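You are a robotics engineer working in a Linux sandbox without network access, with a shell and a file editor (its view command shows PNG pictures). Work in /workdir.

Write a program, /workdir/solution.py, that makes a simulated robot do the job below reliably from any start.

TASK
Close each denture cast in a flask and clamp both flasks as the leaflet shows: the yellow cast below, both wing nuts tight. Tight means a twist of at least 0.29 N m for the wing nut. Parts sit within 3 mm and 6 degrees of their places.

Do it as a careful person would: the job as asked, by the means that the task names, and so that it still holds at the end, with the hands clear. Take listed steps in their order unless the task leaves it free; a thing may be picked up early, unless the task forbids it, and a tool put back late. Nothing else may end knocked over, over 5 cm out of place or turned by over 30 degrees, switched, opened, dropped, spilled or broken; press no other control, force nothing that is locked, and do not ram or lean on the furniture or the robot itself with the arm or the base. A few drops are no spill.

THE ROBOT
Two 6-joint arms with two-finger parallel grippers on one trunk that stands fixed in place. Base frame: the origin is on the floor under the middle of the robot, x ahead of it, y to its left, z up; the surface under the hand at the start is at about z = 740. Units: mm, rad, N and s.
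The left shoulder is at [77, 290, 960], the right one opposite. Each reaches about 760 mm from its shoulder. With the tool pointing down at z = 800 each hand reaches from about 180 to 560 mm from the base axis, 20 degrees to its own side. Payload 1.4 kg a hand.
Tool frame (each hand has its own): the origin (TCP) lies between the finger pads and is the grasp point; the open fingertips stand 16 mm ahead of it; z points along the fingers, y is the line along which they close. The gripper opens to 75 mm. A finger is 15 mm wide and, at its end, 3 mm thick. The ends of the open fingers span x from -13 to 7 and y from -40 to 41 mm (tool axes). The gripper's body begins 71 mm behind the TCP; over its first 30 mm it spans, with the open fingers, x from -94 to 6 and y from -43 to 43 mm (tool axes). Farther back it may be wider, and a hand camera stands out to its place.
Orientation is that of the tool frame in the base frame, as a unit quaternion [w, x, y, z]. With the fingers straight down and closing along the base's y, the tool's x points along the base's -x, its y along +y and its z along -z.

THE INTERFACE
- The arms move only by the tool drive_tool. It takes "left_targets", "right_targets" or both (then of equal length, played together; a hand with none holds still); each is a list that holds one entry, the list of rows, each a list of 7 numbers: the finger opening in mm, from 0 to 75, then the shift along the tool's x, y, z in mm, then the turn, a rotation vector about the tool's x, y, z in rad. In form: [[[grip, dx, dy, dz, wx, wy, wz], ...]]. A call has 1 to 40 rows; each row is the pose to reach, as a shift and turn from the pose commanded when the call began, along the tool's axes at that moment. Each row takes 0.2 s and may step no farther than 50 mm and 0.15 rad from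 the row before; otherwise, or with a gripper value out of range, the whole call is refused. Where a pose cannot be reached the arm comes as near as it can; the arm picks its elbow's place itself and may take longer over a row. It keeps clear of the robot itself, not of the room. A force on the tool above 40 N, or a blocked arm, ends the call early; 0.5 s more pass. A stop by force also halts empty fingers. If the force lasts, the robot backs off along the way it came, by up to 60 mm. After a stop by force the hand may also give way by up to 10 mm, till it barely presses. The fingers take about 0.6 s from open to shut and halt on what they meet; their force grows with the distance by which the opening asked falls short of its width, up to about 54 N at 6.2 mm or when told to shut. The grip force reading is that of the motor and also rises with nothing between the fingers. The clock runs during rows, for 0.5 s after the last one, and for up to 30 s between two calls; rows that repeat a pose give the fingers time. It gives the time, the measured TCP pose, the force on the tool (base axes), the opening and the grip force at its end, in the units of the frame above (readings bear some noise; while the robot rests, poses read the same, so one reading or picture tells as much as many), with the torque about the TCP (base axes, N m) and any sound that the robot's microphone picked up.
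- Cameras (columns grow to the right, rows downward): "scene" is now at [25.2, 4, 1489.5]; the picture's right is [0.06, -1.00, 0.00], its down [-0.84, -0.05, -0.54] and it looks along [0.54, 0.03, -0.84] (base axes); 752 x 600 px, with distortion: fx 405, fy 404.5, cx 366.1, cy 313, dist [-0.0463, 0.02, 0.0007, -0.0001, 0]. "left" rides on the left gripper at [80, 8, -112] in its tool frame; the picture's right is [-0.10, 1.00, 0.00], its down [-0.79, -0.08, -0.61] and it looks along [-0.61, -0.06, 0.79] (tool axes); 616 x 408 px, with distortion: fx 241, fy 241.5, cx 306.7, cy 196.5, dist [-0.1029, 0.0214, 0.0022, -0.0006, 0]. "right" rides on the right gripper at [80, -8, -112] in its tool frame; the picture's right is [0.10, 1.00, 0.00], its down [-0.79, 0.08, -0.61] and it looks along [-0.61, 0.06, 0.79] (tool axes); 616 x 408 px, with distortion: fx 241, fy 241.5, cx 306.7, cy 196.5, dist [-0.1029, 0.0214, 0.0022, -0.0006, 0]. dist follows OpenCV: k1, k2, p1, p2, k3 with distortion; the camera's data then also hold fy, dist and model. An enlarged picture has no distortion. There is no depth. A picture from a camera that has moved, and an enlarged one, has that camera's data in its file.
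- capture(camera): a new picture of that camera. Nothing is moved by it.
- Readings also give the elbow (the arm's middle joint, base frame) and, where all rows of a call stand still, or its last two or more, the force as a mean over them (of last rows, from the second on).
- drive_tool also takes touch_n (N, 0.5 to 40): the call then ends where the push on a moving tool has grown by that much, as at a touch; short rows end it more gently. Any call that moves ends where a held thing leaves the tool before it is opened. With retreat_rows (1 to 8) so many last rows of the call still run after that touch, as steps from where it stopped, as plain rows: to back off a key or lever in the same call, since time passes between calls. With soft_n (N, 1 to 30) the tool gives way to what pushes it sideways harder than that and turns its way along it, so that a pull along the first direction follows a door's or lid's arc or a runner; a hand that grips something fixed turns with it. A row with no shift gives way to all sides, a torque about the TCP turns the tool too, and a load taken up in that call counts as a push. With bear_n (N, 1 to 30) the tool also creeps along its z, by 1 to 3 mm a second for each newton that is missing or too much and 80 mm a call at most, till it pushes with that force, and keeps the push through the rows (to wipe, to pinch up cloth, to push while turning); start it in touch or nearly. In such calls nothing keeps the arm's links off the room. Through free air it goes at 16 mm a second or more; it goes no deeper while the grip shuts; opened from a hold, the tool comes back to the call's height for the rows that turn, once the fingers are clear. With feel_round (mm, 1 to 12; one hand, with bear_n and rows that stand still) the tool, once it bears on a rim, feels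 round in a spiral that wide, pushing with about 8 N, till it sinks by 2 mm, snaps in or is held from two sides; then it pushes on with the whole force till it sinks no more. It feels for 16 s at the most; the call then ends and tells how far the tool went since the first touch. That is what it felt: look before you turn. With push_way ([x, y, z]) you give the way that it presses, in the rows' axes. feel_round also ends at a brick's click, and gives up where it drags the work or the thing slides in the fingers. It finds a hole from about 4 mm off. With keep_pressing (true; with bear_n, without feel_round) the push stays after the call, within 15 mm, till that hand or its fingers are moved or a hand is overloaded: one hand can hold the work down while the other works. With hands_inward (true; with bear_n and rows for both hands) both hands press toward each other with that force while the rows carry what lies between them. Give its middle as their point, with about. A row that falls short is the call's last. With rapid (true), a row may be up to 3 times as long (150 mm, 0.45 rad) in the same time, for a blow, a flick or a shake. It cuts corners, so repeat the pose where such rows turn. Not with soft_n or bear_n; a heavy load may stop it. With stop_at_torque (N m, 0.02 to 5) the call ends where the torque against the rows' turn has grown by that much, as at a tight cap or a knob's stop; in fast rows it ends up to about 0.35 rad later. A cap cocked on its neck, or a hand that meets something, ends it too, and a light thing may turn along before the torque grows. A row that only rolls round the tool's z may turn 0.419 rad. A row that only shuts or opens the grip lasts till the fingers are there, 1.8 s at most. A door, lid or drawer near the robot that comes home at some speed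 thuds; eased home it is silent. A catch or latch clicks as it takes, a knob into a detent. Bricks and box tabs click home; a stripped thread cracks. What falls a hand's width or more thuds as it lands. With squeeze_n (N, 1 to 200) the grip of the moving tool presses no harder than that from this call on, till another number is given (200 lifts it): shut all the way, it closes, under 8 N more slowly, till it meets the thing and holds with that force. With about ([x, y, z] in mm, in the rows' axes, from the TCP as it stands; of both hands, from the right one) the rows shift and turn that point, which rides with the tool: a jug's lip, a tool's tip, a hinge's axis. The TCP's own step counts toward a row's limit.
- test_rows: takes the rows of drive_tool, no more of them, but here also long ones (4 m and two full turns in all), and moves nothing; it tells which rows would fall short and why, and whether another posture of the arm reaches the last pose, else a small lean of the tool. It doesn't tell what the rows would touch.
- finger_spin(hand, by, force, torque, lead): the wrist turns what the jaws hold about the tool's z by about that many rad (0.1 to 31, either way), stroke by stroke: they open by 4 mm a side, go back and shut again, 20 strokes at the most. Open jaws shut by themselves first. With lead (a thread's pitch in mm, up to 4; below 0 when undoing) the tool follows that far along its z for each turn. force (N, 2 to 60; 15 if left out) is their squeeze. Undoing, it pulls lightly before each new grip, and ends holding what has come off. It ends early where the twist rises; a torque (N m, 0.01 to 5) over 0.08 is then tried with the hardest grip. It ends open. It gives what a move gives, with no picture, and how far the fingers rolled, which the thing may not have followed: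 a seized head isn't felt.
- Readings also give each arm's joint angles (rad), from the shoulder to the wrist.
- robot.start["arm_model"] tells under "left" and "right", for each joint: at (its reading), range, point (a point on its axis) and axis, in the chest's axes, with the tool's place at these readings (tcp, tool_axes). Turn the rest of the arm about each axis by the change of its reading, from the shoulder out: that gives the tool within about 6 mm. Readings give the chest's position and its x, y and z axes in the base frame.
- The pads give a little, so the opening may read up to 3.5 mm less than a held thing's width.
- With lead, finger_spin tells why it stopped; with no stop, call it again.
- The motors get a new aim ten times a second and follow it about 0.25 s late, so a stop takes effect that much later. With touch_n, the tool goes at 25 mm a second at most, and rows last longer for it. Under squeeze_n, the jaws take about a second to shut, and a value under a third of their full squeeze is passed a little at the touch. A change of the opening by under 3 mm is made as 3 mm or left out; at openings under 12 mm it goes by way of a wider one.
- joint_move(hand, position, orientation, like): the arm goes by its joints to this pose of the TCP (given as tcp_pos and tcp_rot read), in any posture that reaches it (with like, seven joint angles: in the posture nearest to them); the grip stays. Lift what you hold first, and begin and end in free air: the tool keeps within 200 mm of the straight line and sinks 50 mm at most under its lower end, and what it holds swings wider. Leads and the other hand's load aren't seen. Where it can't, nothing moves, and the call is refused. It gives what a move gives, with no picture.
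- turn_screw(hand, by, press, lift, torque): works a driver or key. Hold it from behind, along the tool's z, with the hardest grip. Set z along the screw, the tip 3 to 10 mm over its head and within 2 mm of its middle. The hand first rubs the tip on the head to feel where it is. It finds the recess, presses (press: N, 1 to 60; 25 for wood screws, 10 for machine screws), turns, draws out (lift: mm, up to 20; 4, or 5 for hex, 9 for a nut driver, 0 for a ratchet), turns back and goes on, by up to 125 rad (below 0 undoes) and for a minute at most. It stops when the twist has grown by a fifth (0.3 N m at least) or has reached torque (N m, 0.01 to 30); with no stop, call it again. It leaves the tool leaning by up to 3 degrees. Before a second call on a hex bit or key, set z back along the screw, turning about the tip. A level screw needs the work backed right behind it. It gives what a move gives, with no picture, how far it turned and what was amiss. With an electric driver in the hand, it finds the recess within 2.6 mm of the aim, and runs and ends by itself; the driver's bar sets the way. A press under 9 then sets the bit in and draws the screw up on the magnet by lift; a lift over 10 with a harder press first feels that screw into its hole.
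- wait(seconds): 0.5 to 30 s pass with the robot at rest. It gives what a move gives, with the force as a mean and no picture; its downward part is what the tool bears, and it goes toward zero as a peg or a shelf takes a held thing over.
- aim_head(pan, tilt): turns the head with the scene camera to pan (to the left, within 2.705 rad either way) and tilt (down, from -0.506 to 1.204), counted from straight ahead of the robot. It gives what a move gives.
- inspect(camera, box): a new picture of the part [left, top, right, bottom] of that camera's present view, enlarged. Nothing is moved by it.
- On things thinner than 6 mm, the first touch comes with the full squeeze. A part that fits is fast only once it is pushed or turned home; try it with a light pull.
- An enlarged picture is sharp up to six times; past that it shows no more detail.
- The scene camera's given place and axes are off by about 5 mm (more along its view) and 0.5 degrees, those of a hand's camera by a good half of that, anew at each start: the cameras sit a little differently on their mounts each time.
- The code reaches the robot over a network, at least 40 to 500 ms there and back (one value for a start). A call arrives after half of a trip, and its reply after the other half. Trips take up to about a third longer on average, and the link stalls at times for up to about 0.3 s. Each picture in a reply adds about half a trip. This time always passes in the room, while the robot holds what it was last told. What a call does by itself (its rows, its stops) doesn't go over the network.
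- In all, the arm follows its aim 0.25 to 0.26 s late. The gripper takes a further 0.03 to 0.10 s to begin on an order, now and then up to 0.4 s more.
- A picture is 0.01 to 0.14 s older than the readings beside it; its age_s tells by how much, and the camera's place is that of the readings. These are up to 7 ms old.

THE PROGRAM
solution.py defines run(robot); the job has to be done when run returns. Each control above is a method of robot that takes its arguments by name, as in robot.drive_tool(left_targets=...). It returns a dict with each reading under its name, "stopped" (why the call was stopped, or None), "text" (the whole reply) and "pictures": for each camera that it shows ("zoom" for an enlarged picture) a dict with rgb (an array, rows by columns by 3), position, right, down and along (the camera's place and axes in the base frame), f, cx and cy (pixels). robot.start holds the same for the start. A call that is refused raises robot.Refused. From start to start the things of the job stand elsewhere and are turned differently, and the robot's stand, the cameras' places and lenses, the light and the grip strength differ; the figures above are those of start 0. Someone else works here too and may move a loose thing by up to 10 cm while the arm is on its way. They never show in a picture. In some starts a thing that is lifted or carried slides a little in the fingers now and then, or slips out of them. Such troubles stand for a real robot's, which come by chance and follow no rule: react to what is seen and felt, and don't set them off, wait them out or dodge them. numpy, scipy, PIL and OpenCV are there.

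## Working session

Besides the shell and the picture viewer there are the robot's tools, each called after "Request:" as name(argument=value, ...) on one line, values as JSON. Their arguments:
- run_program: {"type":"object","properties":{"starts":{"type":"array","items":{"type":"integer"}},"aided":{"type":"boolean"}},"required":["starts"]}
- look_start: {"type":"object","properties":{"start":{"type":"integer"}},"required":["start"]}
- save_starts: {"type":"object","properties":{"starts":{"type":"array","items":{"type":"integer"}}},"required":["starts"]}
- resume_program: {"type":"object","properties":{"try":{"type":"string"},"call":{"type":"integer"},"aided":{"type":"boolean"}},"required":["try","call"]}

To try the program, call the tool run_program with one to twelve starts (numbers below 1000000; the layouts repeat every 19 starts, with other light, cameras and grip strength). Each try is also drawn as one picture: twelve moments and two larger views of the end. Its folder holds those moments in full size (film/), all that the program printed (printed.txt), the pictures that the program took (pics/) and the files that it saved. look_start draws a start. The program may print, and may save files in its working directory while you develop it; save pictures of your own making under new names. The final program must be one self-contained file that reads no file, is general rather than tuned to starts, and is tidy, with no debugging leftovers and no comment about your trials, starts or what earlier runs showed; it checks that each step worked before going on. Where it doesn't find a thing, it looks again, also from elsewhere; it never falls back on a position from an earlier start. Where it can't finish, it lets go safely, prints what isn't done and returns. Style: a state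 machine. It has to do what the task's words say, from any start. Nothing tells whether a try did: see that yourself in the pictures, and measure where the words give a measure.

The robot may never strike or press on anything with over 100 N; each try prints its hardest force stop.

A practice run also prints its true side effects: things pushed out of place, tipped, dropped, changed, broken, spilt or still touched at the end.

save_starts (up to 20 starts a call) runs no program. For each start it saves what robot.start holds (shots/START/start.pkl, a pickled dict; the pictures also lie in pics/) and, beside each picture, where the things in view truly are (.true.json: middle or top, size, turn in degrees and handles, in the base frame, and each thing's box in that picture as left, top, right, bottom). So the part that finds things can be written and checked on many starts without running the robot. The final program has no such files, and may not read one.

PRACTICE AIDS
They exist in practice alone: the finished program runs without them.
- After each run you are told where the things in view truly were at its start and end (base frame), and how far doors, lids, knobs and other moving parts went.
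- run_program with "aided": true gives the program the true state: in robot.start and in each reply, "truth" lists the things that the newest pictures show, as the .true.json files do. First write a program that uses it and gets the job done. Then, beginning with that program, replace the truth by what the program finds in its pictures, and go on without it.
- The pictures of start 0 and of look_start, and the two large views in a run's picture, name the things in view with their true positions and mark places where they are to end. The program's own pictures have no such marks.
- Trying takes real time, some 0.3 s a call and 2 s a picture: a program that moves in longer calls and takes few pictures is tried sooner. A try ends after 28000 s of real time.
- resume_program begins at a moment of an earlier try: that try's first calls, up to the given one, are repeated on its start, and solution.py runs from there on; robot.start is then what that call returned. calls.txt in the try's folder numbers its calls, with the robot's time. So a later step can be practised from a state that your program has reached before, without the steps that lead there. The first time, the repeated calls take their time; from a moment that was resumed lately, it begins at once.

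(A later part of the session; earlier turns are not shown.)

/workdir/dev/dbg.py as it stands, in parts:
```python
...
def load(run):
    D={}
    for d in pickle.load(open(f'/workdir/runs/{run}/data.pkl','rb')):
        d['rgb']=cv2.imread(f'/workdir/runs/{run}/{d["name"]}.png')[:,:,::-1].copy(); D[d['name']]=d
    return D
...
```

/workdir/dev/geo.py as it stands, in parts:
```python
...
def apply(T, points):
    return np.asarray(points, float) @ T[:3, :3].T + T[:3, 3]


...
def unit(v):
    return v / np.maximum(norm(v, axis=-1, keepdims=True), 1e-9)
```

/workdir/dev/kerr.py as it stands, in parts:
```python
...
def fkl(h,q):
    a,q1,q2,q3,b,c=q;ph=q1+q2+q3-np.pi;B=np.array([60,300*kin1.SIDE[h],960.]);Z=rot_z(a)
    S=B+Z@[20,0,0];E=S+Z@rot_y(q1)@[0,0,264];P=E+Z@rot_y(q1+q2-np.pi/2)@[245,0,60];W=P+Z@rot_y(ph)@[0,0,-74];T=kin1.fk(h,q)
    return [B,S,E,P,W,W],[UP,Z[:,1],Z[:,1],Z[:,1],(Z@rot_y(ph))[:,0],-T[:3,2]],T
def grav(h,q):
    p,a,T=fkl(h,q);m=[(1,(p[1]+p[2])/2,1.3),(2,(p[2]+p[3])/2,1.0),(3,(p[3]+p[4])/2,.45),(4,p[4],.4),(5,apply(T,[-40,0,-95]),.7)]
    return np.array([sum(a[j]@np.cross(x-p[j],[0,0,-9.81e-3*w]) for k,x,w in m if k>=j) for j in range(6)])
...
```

```bash
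cd /workdir/dev; cat > kerr2.py <<'E'
from dbg import *
import kin1
np.set_printoptions(linewidth=200,suppress=True,precision=1)
out=pickle.load(open('K.pkl','rb'));DEG=np.array([1,1,1,57.3,57.3,57.3])
exec(open('kerr.py').read().split('def fkl')[1].join(['def fkl','']).split('for name,use')[0])
def feats(h,q,M):
    p,a,T=fkl(h,q);x=T[:3,3];R=T[:3,:3];g=grav(h,q)
    J=np.array([np.r_[np.cross(a[j],x-p[j]),a[j]] for j in range(6)]).T
    q0=np.array([0,.6,1.6,.9,0,0]);dq=q-q0
    def about(c,A): return np.array([np.r_[np.cross(A[:,k],x-c),A[:,k]] for k in range(3)]).T
    def tr(A): return np.vstack([A,np.zeros((3,A.shape[1]))])
    F={'offs':J*.025,'cam':np.hstack([tr(R)*2.5,about(apply(T,M[:3,3]),R)*.005]),'gain':J*dq*.02,'flex':J*g*.01,'sign':J*np.tanh(g/.05)*.005,
       'base':np.hstack([tr(np.eye(3))*3,about(p[0],np.eye(3))*.008]),'len':tr(np.array([unit(p[2]-p[1]),unit(p[3]-p[2]),unit(p[4]-p[3]),a[1]]).T)*2,
       'sin2':np.hstack([J*np.sin(2*q),J*np.cos(2*q)])*.01,'toolrot':about(x,R)*.03,'worldrot':about(x,np.eye(3))*.03,
       'lin':np.hstack([J*d for d in dq])*.015,'linxyz':np.hstack([np.diag([4,4,4,.02,.02,.02])*d for d in (x-[450,0,850])/300]),
       'lin_rot':np.hstack([about(x,np.eye(3))*d for d in dq])*.02,'lin_pos':np.hstack([tr(np.eye(3))*d for d in dq])*5}
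    return F
from scipy.optimize import minimize
data=[]
for h,L in out:
    y=np.concatenate([gap(C@inv(M),T) for q,C,M,T in L]);Fs=[feats(h,q,M) for q,C,M,T in L]
    K={k:(lambda A:A@A.T)(np.vstack([F[k] for F in Fs])) for k in Fs[0]};data.append((y,K,len(L)))
keys=list(data[0][1])
def nll(z,keys,loo=False):
    s=0;rs=[]
    for y,K,n in data:
        C=sum(np.exp(2*a)*K[k] for a,k in zip(z,keys))+np.diag(np.tile(np.r_[[np.exp(2*z[-2])]*3,[np.exp(2*z[-1])*1e-5]*3],n))
        s+=.5*y@np.linalg.solve(C,y)+.5*np.linalg.slogdet(C)[1]
        if loo:
            Ci=np.linalg.inv(C);al=Ci@y;rs+=[np.linalg.solve(Ci[6*i:6*i+6,6*i:6*i+6],al[6*i:6*i+6])*DEG for i in range(n)]
    return np.sqrt((np.array(rs)**2).mean(0)) if loo else s
for ks in(['offs','cam'],['offs','cam','gain','flex'],['offs','cam','gain','flex','base','len','sin2'],keys):
    r=minimize(nll,np.zeros(len(ks)+2),args=(ks,),method='L-BFGS-B',bounds=[(-5,3)]*(len(ks)+2))
    print(round(r.fun,1),{k:round(float(np.exp(a)),2) for k,a in zip(ks+['np','nr'],r.x)},np.round(nll(r.x,ks,True),2).tolist())
E
python3 kerr2.py
```

```text
-711.4 {'offs': 1.02, 'cam': 0.83, 'np': 2.23, 'nr': 1.62} [2.61, 2.9, 1.49, 0.4, 0.31, 0.2]
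-764.1 {'offs': 1.08, 'cam': 0.78, 'gain': 0.47, 'flex': 0.01, 'np': 1.35, 'nr': 1.75} [1.47, 1.76, 1.19, 0.4, 0.32, 0.29]
-1035.7 {'offs': 0.85, 'cam': 0.7, 'gain': 0.1, 'flex': 0.11, 'base': 1.48, 'len': 0.51, 'sin2': 0.12, 'np': 0.66, 'nr': 0.76} [1.01, 1.01, 0.45, 0.14, 0.17, 0.18]
-1045.0 {'offs': 0.83, 'cam': 0.65, 'gain': 0.08, 'flex': 0.1, 'sign': 0.77, 'base': 1.45, 'len': 0.34, 'sin2': 0.11, 'toolrot': 0.01, 'worldrot': 0.04, 'lin': 0.05, 'linxyz': 0.01, 'lin_rot': 0.01, 'lin_pos': 0.03, 'np': 0.62, 'nr': 0.71} [0.95, 1.0, 0.47, 0.14, 0.16, 0.17]
```

```bash
cd /workdir; ls; ls dev; wc -l dev/*.py; cat dev/geo.py; cat dev/mdl.py
```

```text
dev
m1.png
m2.png
pics
runs
shots
solution.py
start0
tab.py
K.pkl
P.json
R.pkl
dbg.py
e1.py
e2.py
e3.py
e4.py
fit2.py
fitgeo.py
geo.py
kerr.py
kerr2.py
kin0.py
kin1.py
mdl.py
mk.sh
mont.py
par.py
show.py
t1.py
t2.py
t3.py
t4.py
t5.py
t6.py
vis.py
   25 dev/dbg.py
   36 dev/e1.py
   26 dev/e2.py
   28 dev/e3.py
   32 dev/e4.py
   46 dev/fit2.py
   51 dev/fitgeo.py
   92 dev/geo.py
   35 dev/kerr.py
   34 dev/kerr2.py
   24 dev/kin0.py
   59 dev/kin1.py
  117 dev/mdl.py
    9 dev/mont.py
   69 dev/par.py
    7 dev/show.py
   21 dev/t1.py
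   12 dev/t2.py
   16 dev/t3.py
   16 dev/t4.py
    8 dev/t5.py
   29 dev/t6.py
  303 dev/vis.py
 1095 total
"""Packs two denture flasks and clamps them.  Units: mm, rad, N, s."""
import math

import cv2
import numpy as np
from scipy import ndimage

# ---------------------------------------------------------------- poses

TABLE = 740.0
UP = np.array([0.0, 0.0, 1.0])
rad = math.radians
norm = np.linalg.norm


def rot(vector):
    return cv2.Rodrigues(np.asarray(vector, float))[0]


def rotvec(R):
    skew = np.array([R[2, 1] - R[1, 2], R[0, 2] - R[2, 0], R[1, 0] - R[0, 1]]) / 2
    sine, cosine = norm(skew), (np.trace(R) - 1) / 2
    if sine < 1e-6:
        return skew if cosine > 0 else cv2.Rodrigues(np.ascontiguousarray(R))[0].ravel()
    return skew * math.atan2(sine, cosine) / sine


def rot_x(a):
    c, s = math.cos(a), math.sin(a)
    return np.array([[1, 0, 0], [0, c, -s], [0, s, c]])


def rot_y(a):
    c, s = math.cos(a), math.sin(a)
    return np.array([[c, 0, s], [0, 1, 0], [-s, 0, c]])


def rot_z(a):
    c, s = math.cos(a), math.sin(a)
    return np.array([[c, -s, 0], [s, c, 0], [0, 0, 1]])


def pose(R=None, p=(0, 0, 0)):
    T = np.eye(4)
    if R is not None:
        T[:3, :3] = R
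    T[:3, 3] = p
    return T


def shift(x=0.0, y=0.0, z=0.0):
    return pose(None, (x, y, z))


def flat(x, y, yaw, z=TABLE):
    return pose(rot_z(yaw), (x, y, z))


def inv(T):
    return pose(T[:3, :3].T, -T[:3, :3].T @ T[:3, 3])


def apply(T, points):
    return np.asarray(points, float) @ T[:3, :3].T + T[:3, 3]


def nudged(T, step):
    """T shifted by step[:3] and turned about its own origin by step[3:], along the outer axes."""
    return pose(rot(step[3:]) @ T[:3, :3], T[:3, 3] + step[:3])


def gap(T, start):
    """The step that nudges start onto T."""
    return np.concatenate([T[:3, 3] - start[:3, 3], rotvec(T[:3, :3] @ start[:3, :3].T)])


def yaw_of(T):
    return math.atan2(T[1, 0] - T[0, 1], T[0, 0] + T[1, 1])


def tilt_of(T):
    return math.acos(np.clip(T[2, 2], -1, 1))


def wrap(a, period=2 * math.pi):
    return (a + period / 2) % period - period / 2


def unit(v):
    return v / np.maximum(norm(v, axis=-1, keepdims=True), 1e-9)


from geo import *
# ---------------------------------------------------------------- shapes

BENCH = (205, 205, 205)
BRASS = (200, 168, 98)
PLASTER = (205, 200, 198)
SLATE = (102, 116, 136)
STEEL = (160, 160, 165)
RED = (215, 85, 85)
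GREEN = (50, 135, 75)
GUM = (215, 95, 115)
TOOTH = (232, 222, 208)
YELLOW = (218, 182, 108)
BLUE = (125, 165, 205)
BLACK = (55, 53, 56)


class Shape:
    """Flat faces with colours, and the edges between them."""

    def __init__(self):
        self.faces, self.colours, self.edges, self.sides, self.creased = [], [], [], [], []

    def loft(self, loops, colours, smooth=(), mute=(), faceted=False):
        """Skins anticlockwise loops that follow a profile outward, up and inward again.

        Smooth loops show only as outlines, mute ones never; faceted shows the seams as well.
        """
        first, n = len(self.faces), len(loops[0])
        bands = len(loops) - 1
        closed = np.allclose(loops[0], loops[-1])
        for k in range(bands):
            low, high = loops[k], loops[k + 1]
            for i in range(n):
                j = (i + 1) % n
                self.faces.append([low[i], low[j], high[j], high[i]])
                self.colours.append(colours[k] if isinstance(colours, list) else colours)
                self._edge(low[j], high[j], first + k * n + i, first + k * n + j, faceted)
                if (k or closed) and k not in mute:
                    self._edge(low[i], low[j], first + (k - 1) % bands * n + i, first + k * n + i,
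                               k not in smooth)
        return self

    def _edge(self, a, b, face, other, creased):
        self.edges.append([a, b])
        self.sides.append([face, other])
        self.creased.append(creased)

    def finish(self, spacing=3.0):
        self.faces, self.colours = np.array(self.faces, float), np.array(self.colours, float)
        self.edges, sides = np.array(self.edges, float), np.array(self.sides)
        self.normals = unit(np.cross(self.faces[:, 2] - self.faces[:, 0], self.faces[:, 3] - self.faces[:, 1]))
        span = self.edges[:, 1] - self.edges[:, 0]
        length = norm(span, axis=1)
        bend = (self.normals[sides[:, 0]] * self.normals[sides[:, 1]]).sum(1)
        repaint = (self.colours[sides[:, 0]] != self.colours[sides[:, 1]]).any(1)
        count = np.where((length > 0.8) & ((bend < 0.999) | repaint), np.ceil(length / spacing), 0).astype(int)
        self.on_edge = np.repeat(np.arange(len(count)), count)
        self.at = np.concatenate([(np.arange(c) + 0.5) / max(c, 1) for c in count])
        self.points = self.edges[self.on_edge, 0] + self.at[:, None] * span[self.on_edge]
        self.ways = unit(span)[self.on_edge]
        self.weights = (length / np.maximum(count, 1) / spacing)[self.on_edge]
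        self.between = sides[self.on_edge]
        self.crease = np.array(self.creased)[self.on_edge]
        corners = self.faces.reshape(-1, 3)
        self.low, self.high = corners.min(0), corners.max(0)
        self.middle = (self.low + self.high) / 2
        self.radius = norm(corners - self.middle, axis=1).max()
        return self


def level(xy, z):
    return np.column_stack([xy, np.full(len(xy), float(z))])


def hub(loop):
    return np.tile(loop.mean(0), (len(loop), 1))


def circle(radius, z, x=0.0, y=0.0, n=16):
    a = np.arange(n) * 2 * math.pi / n
    return level(np.column_stack([x + radius * np.cos(a), y + radius * np.sin(a)]), z)


def mirrored(half):
    """A polygon from its right half, listed from front to back."""
    half = np.array(half, float)
    return np.vstack([half, half[::-1][half[::-1, 0] > 0] * [-1, 1]])


def outline(corners, z, grow=0.0, rounding=0.0):
    """A convex polygon grown outward, with its corners rounded, as a loop at height z."""
    corners = np.array(corners, float)
    way = unit(np.roll(corners, -1, 0) - corners)
    after = np.column_stack([way[:, 1], -way[:, 0]])
    before = np.roll(after, 1, 0)
    mitre = (before + after) / (1 + (before * after).sum(1))[:, None]
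    if not rounding:
        return level(corners + grow * mitre, z)
    radius = max(rounding + grow, 0.5)
    centre = corners + (grow - radius) * mitre
    arcs = [centre + radius * way for way in (before, unit(before + after), after)]
    return level(np.stack(arcs, 1).reshape(-1, 2), z)


def rectangle(half_x, half_y):
    return [(half_x, -half_y), (half_x, half_y), (-half_x, half_y), (-half_x, -half_y)]


def solid(shape, loops, colour, **options):
    return shape.loft([hub(loops[0])] + loops + [hub(loops[-1])], colour, **options)


def tube(shape, loops, colour, **options):
    return shape.loft(loops + loops[:1], colour, **options)
```

```bash
cd /workdir; cat dev/par.py; cat dev/P.json; cat dev/vis.py
```

```text
from mdl import *
P0=dict(d0x=16.6,d0y=-43.8,d1x=36.2,d1y=-31.2,d2x=48,d2y=2.5,d3y=27,d4x=37.5,d4y=41,dr=8,
 ring_h=32,ring_w=3.6,ring_ch=.3,
 b_h=22,b_top=27,b_l0=4.2,b_l1=4.8,b_in=6.2,b_pl=12,b_c=3.2,b_cz=10,b_fl=6,b_gap=0.6,b_dy=0,
 c0y=-32,c1x=21.5,c1y=-24,c2x=33,c2y=9.5,c3x=26,c3y=25,
 l_z=5,l_top=11,l_p0=6,l_p1=4.2,l_bar=7,l_hx=29,l_hy=16,l_hc=0,
 k_x=86,k_y=56,k_r=10,k_h=10,k_rim=14,k_g0=.8,k_g1=3.6,k_g2=6,k_gz=11,k_dy=0,post=66,post_r=5,post_h=196,post_t=192.5,tip_r=4,
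 p_x=83,p_y=24,p_r=10,p_h=10,p_hole=6,y_x=83,y_y=13,y_r=10,y_h=12,y_hole=6,
 s_r=10.5,s_in=6,s_h=30,n_r=10,n_h=12,n_in=5,w_t=2,w0z=2,w1x=18,w1z=7,w2x=24,w2z=19,w3x=22,w3z=23,w4x=15.5,w4z=23,w5x=9.5,w5z=12,
 c_h=9,c_h2=10.5,c_in=1.5,a_x=25,a_y=26,a_b=48,a_z=15,a_w=6.2,a_h=5.5,pal_y=16,pal_z=17,t_z=22.3,t_h=3.8,
 t0=.17,t1=.43,t2=.66,t3=.86,t4=1.04,t5=1.24,t6=1.44,t_x=25,t_b=48,ta0=4.3,ta1=3.8,ta2=4.8,tw0=2.8,tw1=4,tw2=4.8,cs=0)
P0.update(post=68,s_in=6.2)
import os,json
if os.path.exists('/workdir/dev/P.json'): P0.update(json.load(open('/workdir/dev/P.json')))
def shapes(p,only=None):
    g=type('P',(),p)
    D=mirrored([(g.d0x,g.d0y),(g.d1x,g.d1y),(g.d2x,g.d2y),(g.d2x,g.d3y),(g.d4x,g.d4y)])
    d=lambda z,grow=0,dy=0: outline(D+[0,dy],z,grow,g.dr)
    C=mirrored([(0,g.c0y),(g.c1x,g.c1y),(g.c2x,g.c2y),(g.c3x,g.c3y)])
    c=lambda z,grow=0,dy=0: outline(C+[0,dy],z,grow)
    S={}
    def want(n): return only is None or n in only
    if want('ring'): S['ring']=tube(Shape(),[d(0),d(g.ring_h),d(g.ring_h,-g.ring_w),d(0,-g.ring_w)],BRASS)
    if want('bottom'):
        s=Shape().loft([hub(d(0)),d(0),d(g.b_h),d(g.b_h,-g.b_l0),d(g.b_top,-g.b_l1),d(g.b_top,-g.b_in),d(g.b_pl,-g.b_in),d(g.b_pl,-g.b_in-3)],[BRASS]*6+[PLASTER])
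        s.loft([c(g.b_pl,g.b_c+2,g.b_dy),c(g.b_pl,g.b_c,g.b_dy),c(g.b_cz,g.b_gap,g.b_dy),c(g.b_fl,g.b_gap,g.b_dy),hub(c(g.b_fl))],PLASTER,mute=(1,2,3))
        S['bottom']=s
    if want('lid'):
        s=Shape().loft([d(0,-g.l_p0-3),d(0,-g.l_p0),d(g.l_z,-g.l_p1),d(g.l_z),d(g.l_top),d(g.l_top,-5)],BRASS)
        for (x0,x1,y0,y1) in[(-g.l_bar,g.l_bar,-g.l_hy+g.l_hc,g.l_hy+g.l_hc)]:
            solid(s,[outline([(x1,y0),(x1,y1),(x0,y1),(x0,y0)],z) for z in(g.l_z,g.l_top)],BRASS)
        hx,y0,y1=g.l_hx,g.l_hc-g.l_hy,g.l_hc+g.l_hy
        s.loft([level(np.array([(30,-32),(41,33),(-41,33),(-30,-32)]),g.l_top),outline([(hx,y0),(hx,y1),(-hx,y1),(-hx,y0)],g.l_top),outline([(hx,y0),(hx,y1),(-hx,y1),(-hx,y0)],g.l_z)],BRASS)
        s.loft([level(np.array([(18,-41),(31,-31),(-31,-31),(-18,-41)]),g.l_top),hub(level(np.array([(0,-35)]*4),g.l_top))],BRASS)
        s.loft([level(np.array([(41,32),(36,38),(-36,38),(-41,32)]),g.l_top),hub(level(np.array([(0,35)]*4),g.l_top))],BRASS)
        for k in(1,-1): s.loft([level(np.array([(31*k,-29),(45*k,3),(45*k,28),(36*k,32)][::k]),g.l_top),hub(level(np.array([(38*k,3)]*4),g.l_top))],BRASS)
        S['lid']=s
    if want('clamp'):
        s=solid(Shape(),[outline(rectangle(g.k_x,g.k_y),z,0,g.k_r) for z in(0,g.k_h)],SLATE)
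        s.loft([d(g.k_h,g.k_g2,g.k_dy),d(g.k_rim,g.k_g2,g.k_dy),d(g.k_rim,g.k_g1,g.k_dy),d(g.k_gz,g.k_g0,g.k_dy),d(g.k_h,g.k_g0,g.k_dy)],SLATE)
        for x in(-g.post,g.post): solid(s,[circle(g.post_r,g.k_h,x),circle(g.post_r,g.post_t,x),circle(g.tip_r,g.post_t,x),circle(g.tip_r,g.post_h,x)],STEEL,mute=(3,))
        S['clamp']=s
    for n,k,col in(('plate','p',STEEL),('yoke','y',RED)):
        if want(n):
            h=p[k+'_h'];s=solid(Shape(),[outline(rectangle(p[k+'_x'],p[k+'_y']),z,0,p[k+'_r']) for z in(0,h)],col)
            for x in(-g.post,g.post): s.loft([circle(p[k+'_hole']+1,h+.05,x),circle(p[k+'_hole'],h+.05,x),circle(0,h+.05,x)],[col,tuple(np.array(col)*.35)])
            S[n]=s
    if want('spring'): S['spring']=tube(Shape(),[circle(g.s_r-1.5,0),circle(g.s_r,2),circle(g.s_r,g.s_h-2),circle(g.s_r-1.5,g.s_h),circle(g.s_in+1.5,g.s_h),circle(g.s_in,g.s_h-2),circle(g.s_in,0)],[GREEN]*4+[(30,85,48),(22,55,34),GREEN],smooth=(0,1,2,3,4,6))
    if want('nut'):
        s=tube(Shape(),[circle(g.n_r,0),circle(g.n_r,g.n_h),circle(g.n_in,g.n_h),circle(g.n_in,0)],[STEEL,STEEL,(70,70,70),STEEL])
        w=np.array([(9.5,g.w0z),(g.w1x,g.w1z),(g.w2x,g.w2z),(g.w3x,g.w3z),(g.w4x,g.w4z),(g.w5x,g.w5z)])
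        for k in(1,-1): solid(s,[np.column_stack([k*w[:,0],np.full(6,k*y),w[:,1]]) for y in(g.w_t,-g.w_t)],STEEL,smooth=(1,2))
        S['nut']=s
    for n,col in(('yellow',YELLOW),('blue',BLUE)):
        if not want(n): continue
        s=solid(Shape(),[c(0),c(g.c_h),c(g.c_h2,-g.c_in)],col,mute=(3,))
        def arch(t,A,B): return np.array([A*np.sin(t),g.a_y-B*np.cos(t),0]),unit(np.array([A*np.cos(t),B*np.sin(t),0]))
        a=np.arange(10)*np.pi/5;L=[]
        for t in np.linspace(-np.pi/2,np.pi/2,15):
            c0,w=arch(t,g.a_x,g.a_b);L.append(c0+UP*g.a_z+np.outer(g.a_w*np.cos(a),np.cross(UP,w))+np.outer(g.a_h*np.sin(a),UP))
        solid(s,L,GUM,smooth=range(2,15))
        t1=math.acos((g.a_y-g.pal_y)/g.a_b);xy=np.array([arch(t,g.a_x,g.a_b)[0][:2] for t in np.linspace(-t1,t1,7)])
        solid(s,[level(xy,g.c_h2),level(xy,g.pal_z)],GUM)
        for k in range(7):
            for sg in(1,-1):
                c0,w=arch(sg*p['t%d'%k],g.t_x,g.t_b);j=[0,0,1,1,1,2,2][k];F=pose(np.column_stack([w*p['ta%d'%j],np.cross(UP,w)*p['tw%d'%j],UP*g.t_h]),c0+UP*g.t_z)
                solid(s,[apply(F,circle(r,z,n=8)) for r,z in((.85,-.7),(1.04,0),(.9,.6),(.5,1))],TOOTH,smooth=range(9))
        S[n]=s
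    return {n:s.finish(1.5 if n in('nut','spring') else 3) for n,s in S.items()}
{"d0x": 15.894, "d0y": -43.687, "d1x": 35.809, "d1y": -30.763, "d2x": 47.731, "d2y": 0.075, "d3y": 26.542, "d4x": 38.095, "d4y": 40.776, "dr": 8.741, "ring_h": 31.814, "ring_w": 3.746, "ring_ch": 0.3, "b_h": 21.72, "b_top": 26.618, "b_l0": 4.098, "b_l1": 5.799, "b_in": 7.129, "b_pl": 12.92, "b_c": 3.2, "b_cz": 10.0, "b_fl": 6.0, "b_gap": 0.6, "b_dy": 0.0, "c0y": -31.817, "c1x": 20.253, "c1y": -24.182, "c2x": 32.93, "c2y": 11.302, "c3x": 25.345, "c3y": 26.121, "l_z": 5.209, "l_top": 10.401, "l_p0": 4.606, "l_p1": 3.873, "l_bar": 6.954, "l_hx": 29.044, "l_hy": 16.072, "l_hc": 0.0, "k_x": 85.781, "k_y": 55.416, "k_r": 11.257, "k_h": 13.109, "k_rim": 17.214, "k_g0": 0.938, "k_g1": 3.562, "k_g2": 6.221, "k_gz": 13.875, "k_dy": 0.049, "post": 68.004, "post_r": 4.829, "post_h": 195.144, "post_t": 191.939, "tip_r": 4.162, "p_x": 83.065, "p_y": 24.067, "p_r": 10.015, "p_h": 9.689, "p_hole": 5.702, "y_x": 82.781, "y_y": 12.862, "y_r": 8.478, "y_h": 11.456, "y_hole": 5.657, "s_r": 10.06, "s_in": 6.606, "s_h": 30.072, "n_r": 9.902, "n_h": 12.224, "n_in": 5.263, "w_t": 1.763, "w0z": 0.459, "w1x": 17.18, "w1z": 5.89, "w2x": 23.683, "w2z": 17.015, "w3x": 21.951, "w3z": 22.824, "w4x": 15.388, "w4z": 22.186, "w5x": 8.711, "w5z": 11.616, "c_h": 10.406, "c_h2": 9.178, "c_in": 1.529, "a_x": 25.195, "a_y": 23.515, "a_b": 46.91, "a_z": 14.807, "a_w": 6.62, "a_h": 6.142, "pal_y": 15.127, "pal_z": 19.35, "t_z": 22.598, "t_h": 3.553, "t0": 0.151, "t1": 0.428, "t2": 0.634, "t3": 0.84, "t4": 1.029, "t5": 1.229, "t6": 1.427, "t_x": 25.196, "t_b": 47.043, "ta0": 4.504, "ta1": 3.528, "ta2": 4.55, "tw0": 2.32, "tw1": 3.97, "tw2": 5.087, "cs": 0.0}from mdl import *
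# ---------------------------------------------------------------- fitting shapes to pictures

# Brightness and two colour contrasts, from relative changes of red, green and blue.
CONTRAST = np.array([[0.35, 0.45, 0.2], [1.2, 0.0, -1.2], [-0.9, 1.8, -0.9]]).T


class Body:
    """A shape at a pose."""

    def __init__(self, kind, shape, T):
        self.kind, self.shape, self.T = kind, shape, T

    @property
    def middle(self):
        return apply(self.T, self.shape.middle)

    def move(self, T):
        self.T = T


class Camera:
    """A camera's pose (x right, y down, z along), and the bodies that move with it."""

    def __init__(self, T, riders=()):
        self.T, self.riders = T, list(riders)

    def move(self, T):
        for rider in self.riders:
            rider.move(T @ inv(self.T) @ rider.T)
        self.T = T


def stated_pose(picture):
    u, _, v = np.linalg.svd(np.column_stack([picture['right'], picture['down'], picture['along']]))
    return pose(u @ v, picture['position'])


class View:
    """A picture free of distortion."""

    def __init__(self, picture, camera=None):
        self.f, self.centre = picture['f'], np.array([picture['cx'], picture['cy']])
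        rgb = picture['rgb']
        if picture.get('dist') is not None:
            lens = np.array([[self.f, 0, self.centre[0]], [0, picture['fy'], self.centre[1]], [0, 0, 1]])
            ideal = lens.copy()
            ideal[1, 1] = self.f
            rgb = cv2.undistort(rgb, lens, np.asarray(picture['dist']), None, ideal)
        self.rgb = cv2.GaussianBlur(rgb.astype(np.float32), (0, 0), 0.7)
        self.size = np.array(rgb.shape[1::-1])
        self.camera = camera or Camera(stated_pose(picture))
        self.hidden = None
        self.pyramid = {}

    @property
    def T(self):
        return self.camera.T

    def gradients(self, scale):
        """The contrasts across columns and across rows, in the picture shrunk by that scale."""
        if scale not in self.pyramid:
            small = cv2.resize(self.rgb, None, fx=1 / scale, fy=1 / scale, interpolation=cv2.INTER_AREA)
            small = np.pad(cv2.GaussianBlur(small, (0, 0), 0.6), ((1, 1), (1, 1), (0, 0)), 'edge')
            self.pyramid[scale] = np.stack([contrast(small[1:-1, 2:], small[1:-1, :-2]),
                                            contrast(small[2:, 1:-1], small[:-2, 1:-1])], 2).astype(np.float32)
        return self.pyramid[scale]

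    def pixels(self, local):
        return self.centre + self.f * local[..., :2] / np.maximum(local[..., 2:], 1.0)

    def project(self, points):
        return self.pixels(apply(inv(self.T), points))

    def rays(self, pixels):
        xy = (np.asarray(pixels, float) - self.centre) / self.f
        return np.concatenate([xy, np.ones(xy.shape[:-1] + (1,))], -1)

    def on_level(self, pixels, z):
        rays = self.rays(pixels) @ self.T[:3, :3].T
        return self.T[:3, 3] + rays * ((z - self.T[2, 3]) / np.minimum(rays[..., 2:], -1e-3))

    def sample(self, pixels):
        grid = pixels.astype(np.float32)
        return cv2.remap(self.rgb, grid[..., 0], grid[..., 1], cv2.INTER_LINEAR, borderMode=cv2.BORDER_REPLICATE)

    def shows(self, pixels, border=4):
        inside = ((pixels > border) & (pixels < self.size - border - 1)).all(-1)
        if self.hidden is not None:
            u, v = np.clip(pixels, 0, self.size - 1).astype(int).T
            inside &= ~self.hidden[v, u]
        return inside


def shaded(body):
    upward = body.shape.normals @ body.T[2, :3]
    light = np.where(upward > 0, 0.55 + 0.45 * upward, 0.55 + 0.2 * upward)[:, None]
    colours = body.shape.colours
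    peak = colours.max(1, keepdims=True)
    return peak * light * (colours / peak) ** (1.6 - 0.6 * light)


def trace(view, bodies, pixels):
    """Depth and colour of the nearest face at each pixel; the bench where there is none."""
    rays = view.rays(pixels).astype(np.float32)
    nearness, colour = np.zeros(len(rays)), np.tile(np.array(BENCH, float) * 0.9, (len(rays), 1))
    to_camera = inv(view.T)
    for body in bodies:
        T = to_camera @ body.T
        middle = apply(T, body.shape.middle)
        near = np.flatnonzero(norm(np.cross(unit(rays), middle), axis=1) < body.shape.radius)
        if not len(near):
            continue
        faces, normals = apply(T, body.shape.faces), body.shape.normals @ T[:3, :3].T
        offset = (faces[:, 0] * normals).sum(1)
        front = np.flatnonzero(offset < -1e-6)
        if not len(front):
            continue
        faces = faces[front]
        walls = np.cross(faces, np.roll(faces, -1, 1) - faces).astype(np.float32)
        some = rays[near]
        inside = some @ walls[:, 0].T <= 1e-3
        for k in range(1, 4):
            inside &= some @ walls[:, k].T <= 1e-3
        inverse = (some @ (normals[front] / offset[front, None]).astype(np.float32).T) * inside
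        face = inverse.argmax(1)
        best = inverse[np.arange(len(near)), face]
        nearer = best > nearness[near]
        nearness[near[nearer]] = best[nearer]
        colour[near[nearer]] = shaded(body)[front[face[nearer]]]
    return 1 / np.maximum(nearness, 1e-9), colour


def contrast(a, b):
    return (2 * (a - b) / (a + b + 30)) @ CONTRAST


class Edges:
    """The points of a body's edges that a view should show, and the contrast across each."""

    def __init__(self, view, body, others=(), most=600):
        shape, T = body.shape, inv(view.T) @ body.T
        facing = ((inv(T)[:3, 3] - shape.faces[:, 0]) * shape.normals).sum(1) > 0
        a, b = facing[shape.between].T
        local = apply(T, shape.points)
        pixels = view.pixels(local)
        index = np.flatnonzero(np.where(shape.crease, a | b, a != b) & (local[:, 2] > 25) & view.shows(pixels))
        if len(index) > most:
            index = index[np.linspace(0, len(index) - 1, most).astype(int)]
        local, pixels = local[index], pixels[index]
        along = view.pixels(local + shape.ways[index] @ T[:3, :3].T) - pixels
        across = unit(along[:, ::-1] * [1, -1])
        depth, colour = trace(view, [body] + [other for other in others if other is not body],
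                              np.vstack([pixels + across, pixels - across]))
        n = len(index)
        slack = 1.5 + 5 * local[:, 2] / view.f
        expected = contrast(colour[:n], colour[n:])
        seen = (abs(np.minimum(depth[:n], depth[n:]) - local[:, 2]) < slack) & (norm(expected, axis=1) > 0.12)
        self.view, self.body = view, body
        self.index, self.across, self.expected = index[seen], across[seen], expected[seen]
        self.points = shape.points[self.index]
        stretch = norm(along, axis=1) * local[:, 2] / view.f
        self.weights = (shape.weights[index] * np.minimum(stretch, 1))[seen]

    def __len__(self):
        return len(self.index)

    def pixels(self):
        return self.view.project(apply(self.body.T, self.points))

    def profile(self, reach, stride=1.0):
        """How well, and how steeply, the picture shows each edge at offsets across it."""
        offsets = np.arange(-reach - 1, reach + 2) * stride
        line = self.pixels()[:, None] + offsets[None, :, None] * self.across[:, None]
        along = self.across[:, None, ::-1] * [1.5, -1.5]
        rgb = (self.view.sample(line - along) + self.view.sample(line) + self.view.sample(line + along)) / 3
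        seen = contrast(rgb[:, 2:], rgb[:, :-2])
        quality, match = self.agreement(seen)
        return quality, match * (rgb[:, 2:] + rgb[:, :-2]).sum(2)

    def agreement(self, seen):
        size = norm(self.expected, axis=1)[:, None].astype(np.float32)
        match = np.einsum('nkc,nc->nk', seen, self.expected.astype(np.float32)) / size
        miss = np.sqrt(np.maximum(np.einsum('nkc,nkc->nk', seen, seen) - match ** 2, 0))
        good = np.maximum(match - 0.5 * miss, 0)
        return good / (good + 0.04 + 0.1 * size), match

    def motion(self, owner):
        """How each pixel moves with a step of the body or of the camera."""
        world, pixels = apply(self.body.T, self.points), self.pixels()
        steps = np.eye(6) * np.array([1, 1, 1, 0.01, 0.01, 0.01]) * (1 if owner is self.body else -1)
        moved = [world + step[:3] + np.cross(step[3:], world - owner.T[:3, 3]) for step in steps]
        return np.stack([(self.view.project(points) - pixels) / abs(step.sum())
                         for points, step in zip(moved, steps)], 2)

    def score(self, pixels, scale):
        """The summed match of the edges for each of many placings (points x placings x 2)."""
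        field = self.view.gradients(scale)
        cells = np.clip((pixels + 0.5) / scale, 0, np.array(field.shape[1::-1]) - 1).astype(int)
        both = field[cells[..., 1], cells[..., 0]]
        seen = np.einsum('nkac,na->nkc', both, self.across.astype(np.float32))
        return self.weights @ self.agreement(seen)[0]

    def find(self, reach):
        """Looks for each edge within reach pixels; sets found (pixels), offset and quality."""
        quality, slope = self.profile(reach + 1)
        peak = (slope[:, 1:-1] >= slope[:, :-2]) & (slope[:, 1:-1] > slope[:, 2:])
        offsets = np.arange(-reach, reach + 1)
        best = (quality[:, 1:-1] * peak * np.exp(-0.5 * (offsets / reach) ** 2)).argmax(1)
        rows = np.arange(len(best))
        a, b, c = slope[rows, best], slope[rows, best + 1], slope[rows, best + 2]
        self.offset = offsets[best] + np.clip(0.5 * (a - c) / np.minimum(a - 2 * b + c, -1e-6), -0.5, 0.5)
        self.quality = np.clip(2.5 * quality[rows, best + 1] - 0.3, 0, 1) * peak[rows, best]
        self.found = self.pixels() + self.offset[:, None] * self.across

    def slopes(self):
        """The edges' misses in pixels, and their change with a step of the body and of the camera."""
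        view, world = self.view, apply(self.body.T, self.points)
        local = apply(inv(view.T), world)
        miss = ((view.pixels(local) - self.found) * self.across).sum(1)
        sideways = view.f * self.across / local[:, 2:]
        pull = np.column_stack([sideways, -(sideways * local[:, :2]).sum(1) / local[:, 2]]) @ view.T[:3, :3].T
        return (miss, np.hstack([pull, np.cross(world - self.body.T[:3, 3], pull)]),
                -np.hstack([pull, np.cross(world - view.T[:3, 3], pull)]))

    def support(self, within=1.5):
        """The share of the edges that the picture shows where they should be."""
        if len(self) < 3:
            return 0.0
        self.find(3)
        hit = self.quality * np.exp(-0.5 * (self.offset / within) ** 2)
        return float(hit @ self.weights / self.weights.sum())


def information(spread):
    """From the spreads of x, y, z (mm) and of the turns about them (degrees)."""
    return np.diag(1 / (np.array(spread, float) * [1, 1, 1, rad(1), rad(1), rad(1)]) ** 2)


def refine(pairs, priors, scene, reaches=(6, 3, 3), most=400):
    """Fits the poses of the bodies and cameras in priors {owner: (pose, information)} to the pictures.

    Returns the information of the fit, in the order of priors.
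    """
    slot = {owner: slice(6 * k, 6 * k + 6) for k, owner in enumerate(priors)}
    for reach in reaches:
        groups = [edges for edges in (Edges(view, body, scene, most) for view, body in pairs) if len(edges) > 2]
        for edges in groups:
            edges.find(reach)
        for tolerance in (reach / 2, reach / 3, reach / 4):
            H, g = np.zeros((6 * len(slot),) * 2), np.zeros(6 * len(slot))
            for owner, (T, info) in priors.items():
                H[slot[owner], slot[owner]] += info
                g[slot[owner]] += info @ gap(owner.T, T)
            for edges in groups:
                miss, by_body, by_camera = edges.slopes()
                weight = 0.3 * edges.quality * edges.weights / (1 + (miss / tolerance) ** 2)
                parts = [(slot[owner], J) for owner, J in ((edges.body, by_body), (edges.view.camera, by_camera))
                         if owner in slot]
                for rows, J in parts:
                    g[rows] += J.T @ (weight * miss)
                    for columns, K in parts:
                        H[rows, columns] += J.T @ (weight[:, None] * K)
            step = -np.linalg.solve(H, g)
            for owner in priors:
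                owner.move(nudged(owner.T, step[slot[owner]]))
    return H


def sweep(pairs, owner, info, scene, tries=1200, most=160):
    """Moves a body or camera to the best match of edges within its spread, coarse to fine."""
    share = max(30, most // len(pairs))
    groups = [edges for edges in (Edges(view, body, scene, 2 * share) for view, body in pairs) if len(edges) > 2]
    if not groups:
        return 0.0
    motions = [edges.motion(owner) for edges in groups]
    starts = [edges.pixels() for edges in groups]
    J = np.concatenate(motions).reshape(-1, 6)
    effect = J.T @ J / len(J)
    blur = math.sqrt(np.trace(effect @ np.linalg.inv(info)))
    scale = int(2 ** np.clip(round(math.log2(max(blur, 1) / 4)), 0, 3))
    chance = np.random.default_rng(0)
    steps = chance.standard_normal((tries, 6)) @ np.linalg.cholesky(np.linalg.inv(info)).T
    steps[0] = 0
    total = sum(edges.weights.sum() for edges in groups)
    for fineness in [scale] + [scale >> k for k in range(4) if scale >> k] + [0.5]:
        score = sum(edges.score(start[:, None] + (motion @ steps.T).transpose(0, 2, 1), max(fineness, 1))
                    for edges, start, motion in zip(groups, starts, motions)) / total
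        score -= 0.004 * ((steps @ info) * steps).sum(1)
        best = steps[np.argsort(-score)[:12]]
        jitter = np.linalg.cholesky(np.linalg.inv(2 * info + effect / (0.6 * fineness) ** 2)).T
        steps = np.vstack([best, np.repeat(best, 30, 0) + chance.standard_normal((360, 6)) @ jitter])
    owner.move(nudged(owner.T, best[0]))
    return float(score.max())


def support(pairs, scene):
    """The share of the visible edges that are where they should be, and how many are visible."""
    groups = [Edges(view, body, scene) for view, body in pairs]
    total = sum(edges.weights.sum() for edges in groups)
    return sum(edges.support() * edges.weights.sum() for edges in groups) / max(total, 1e-6), total
```

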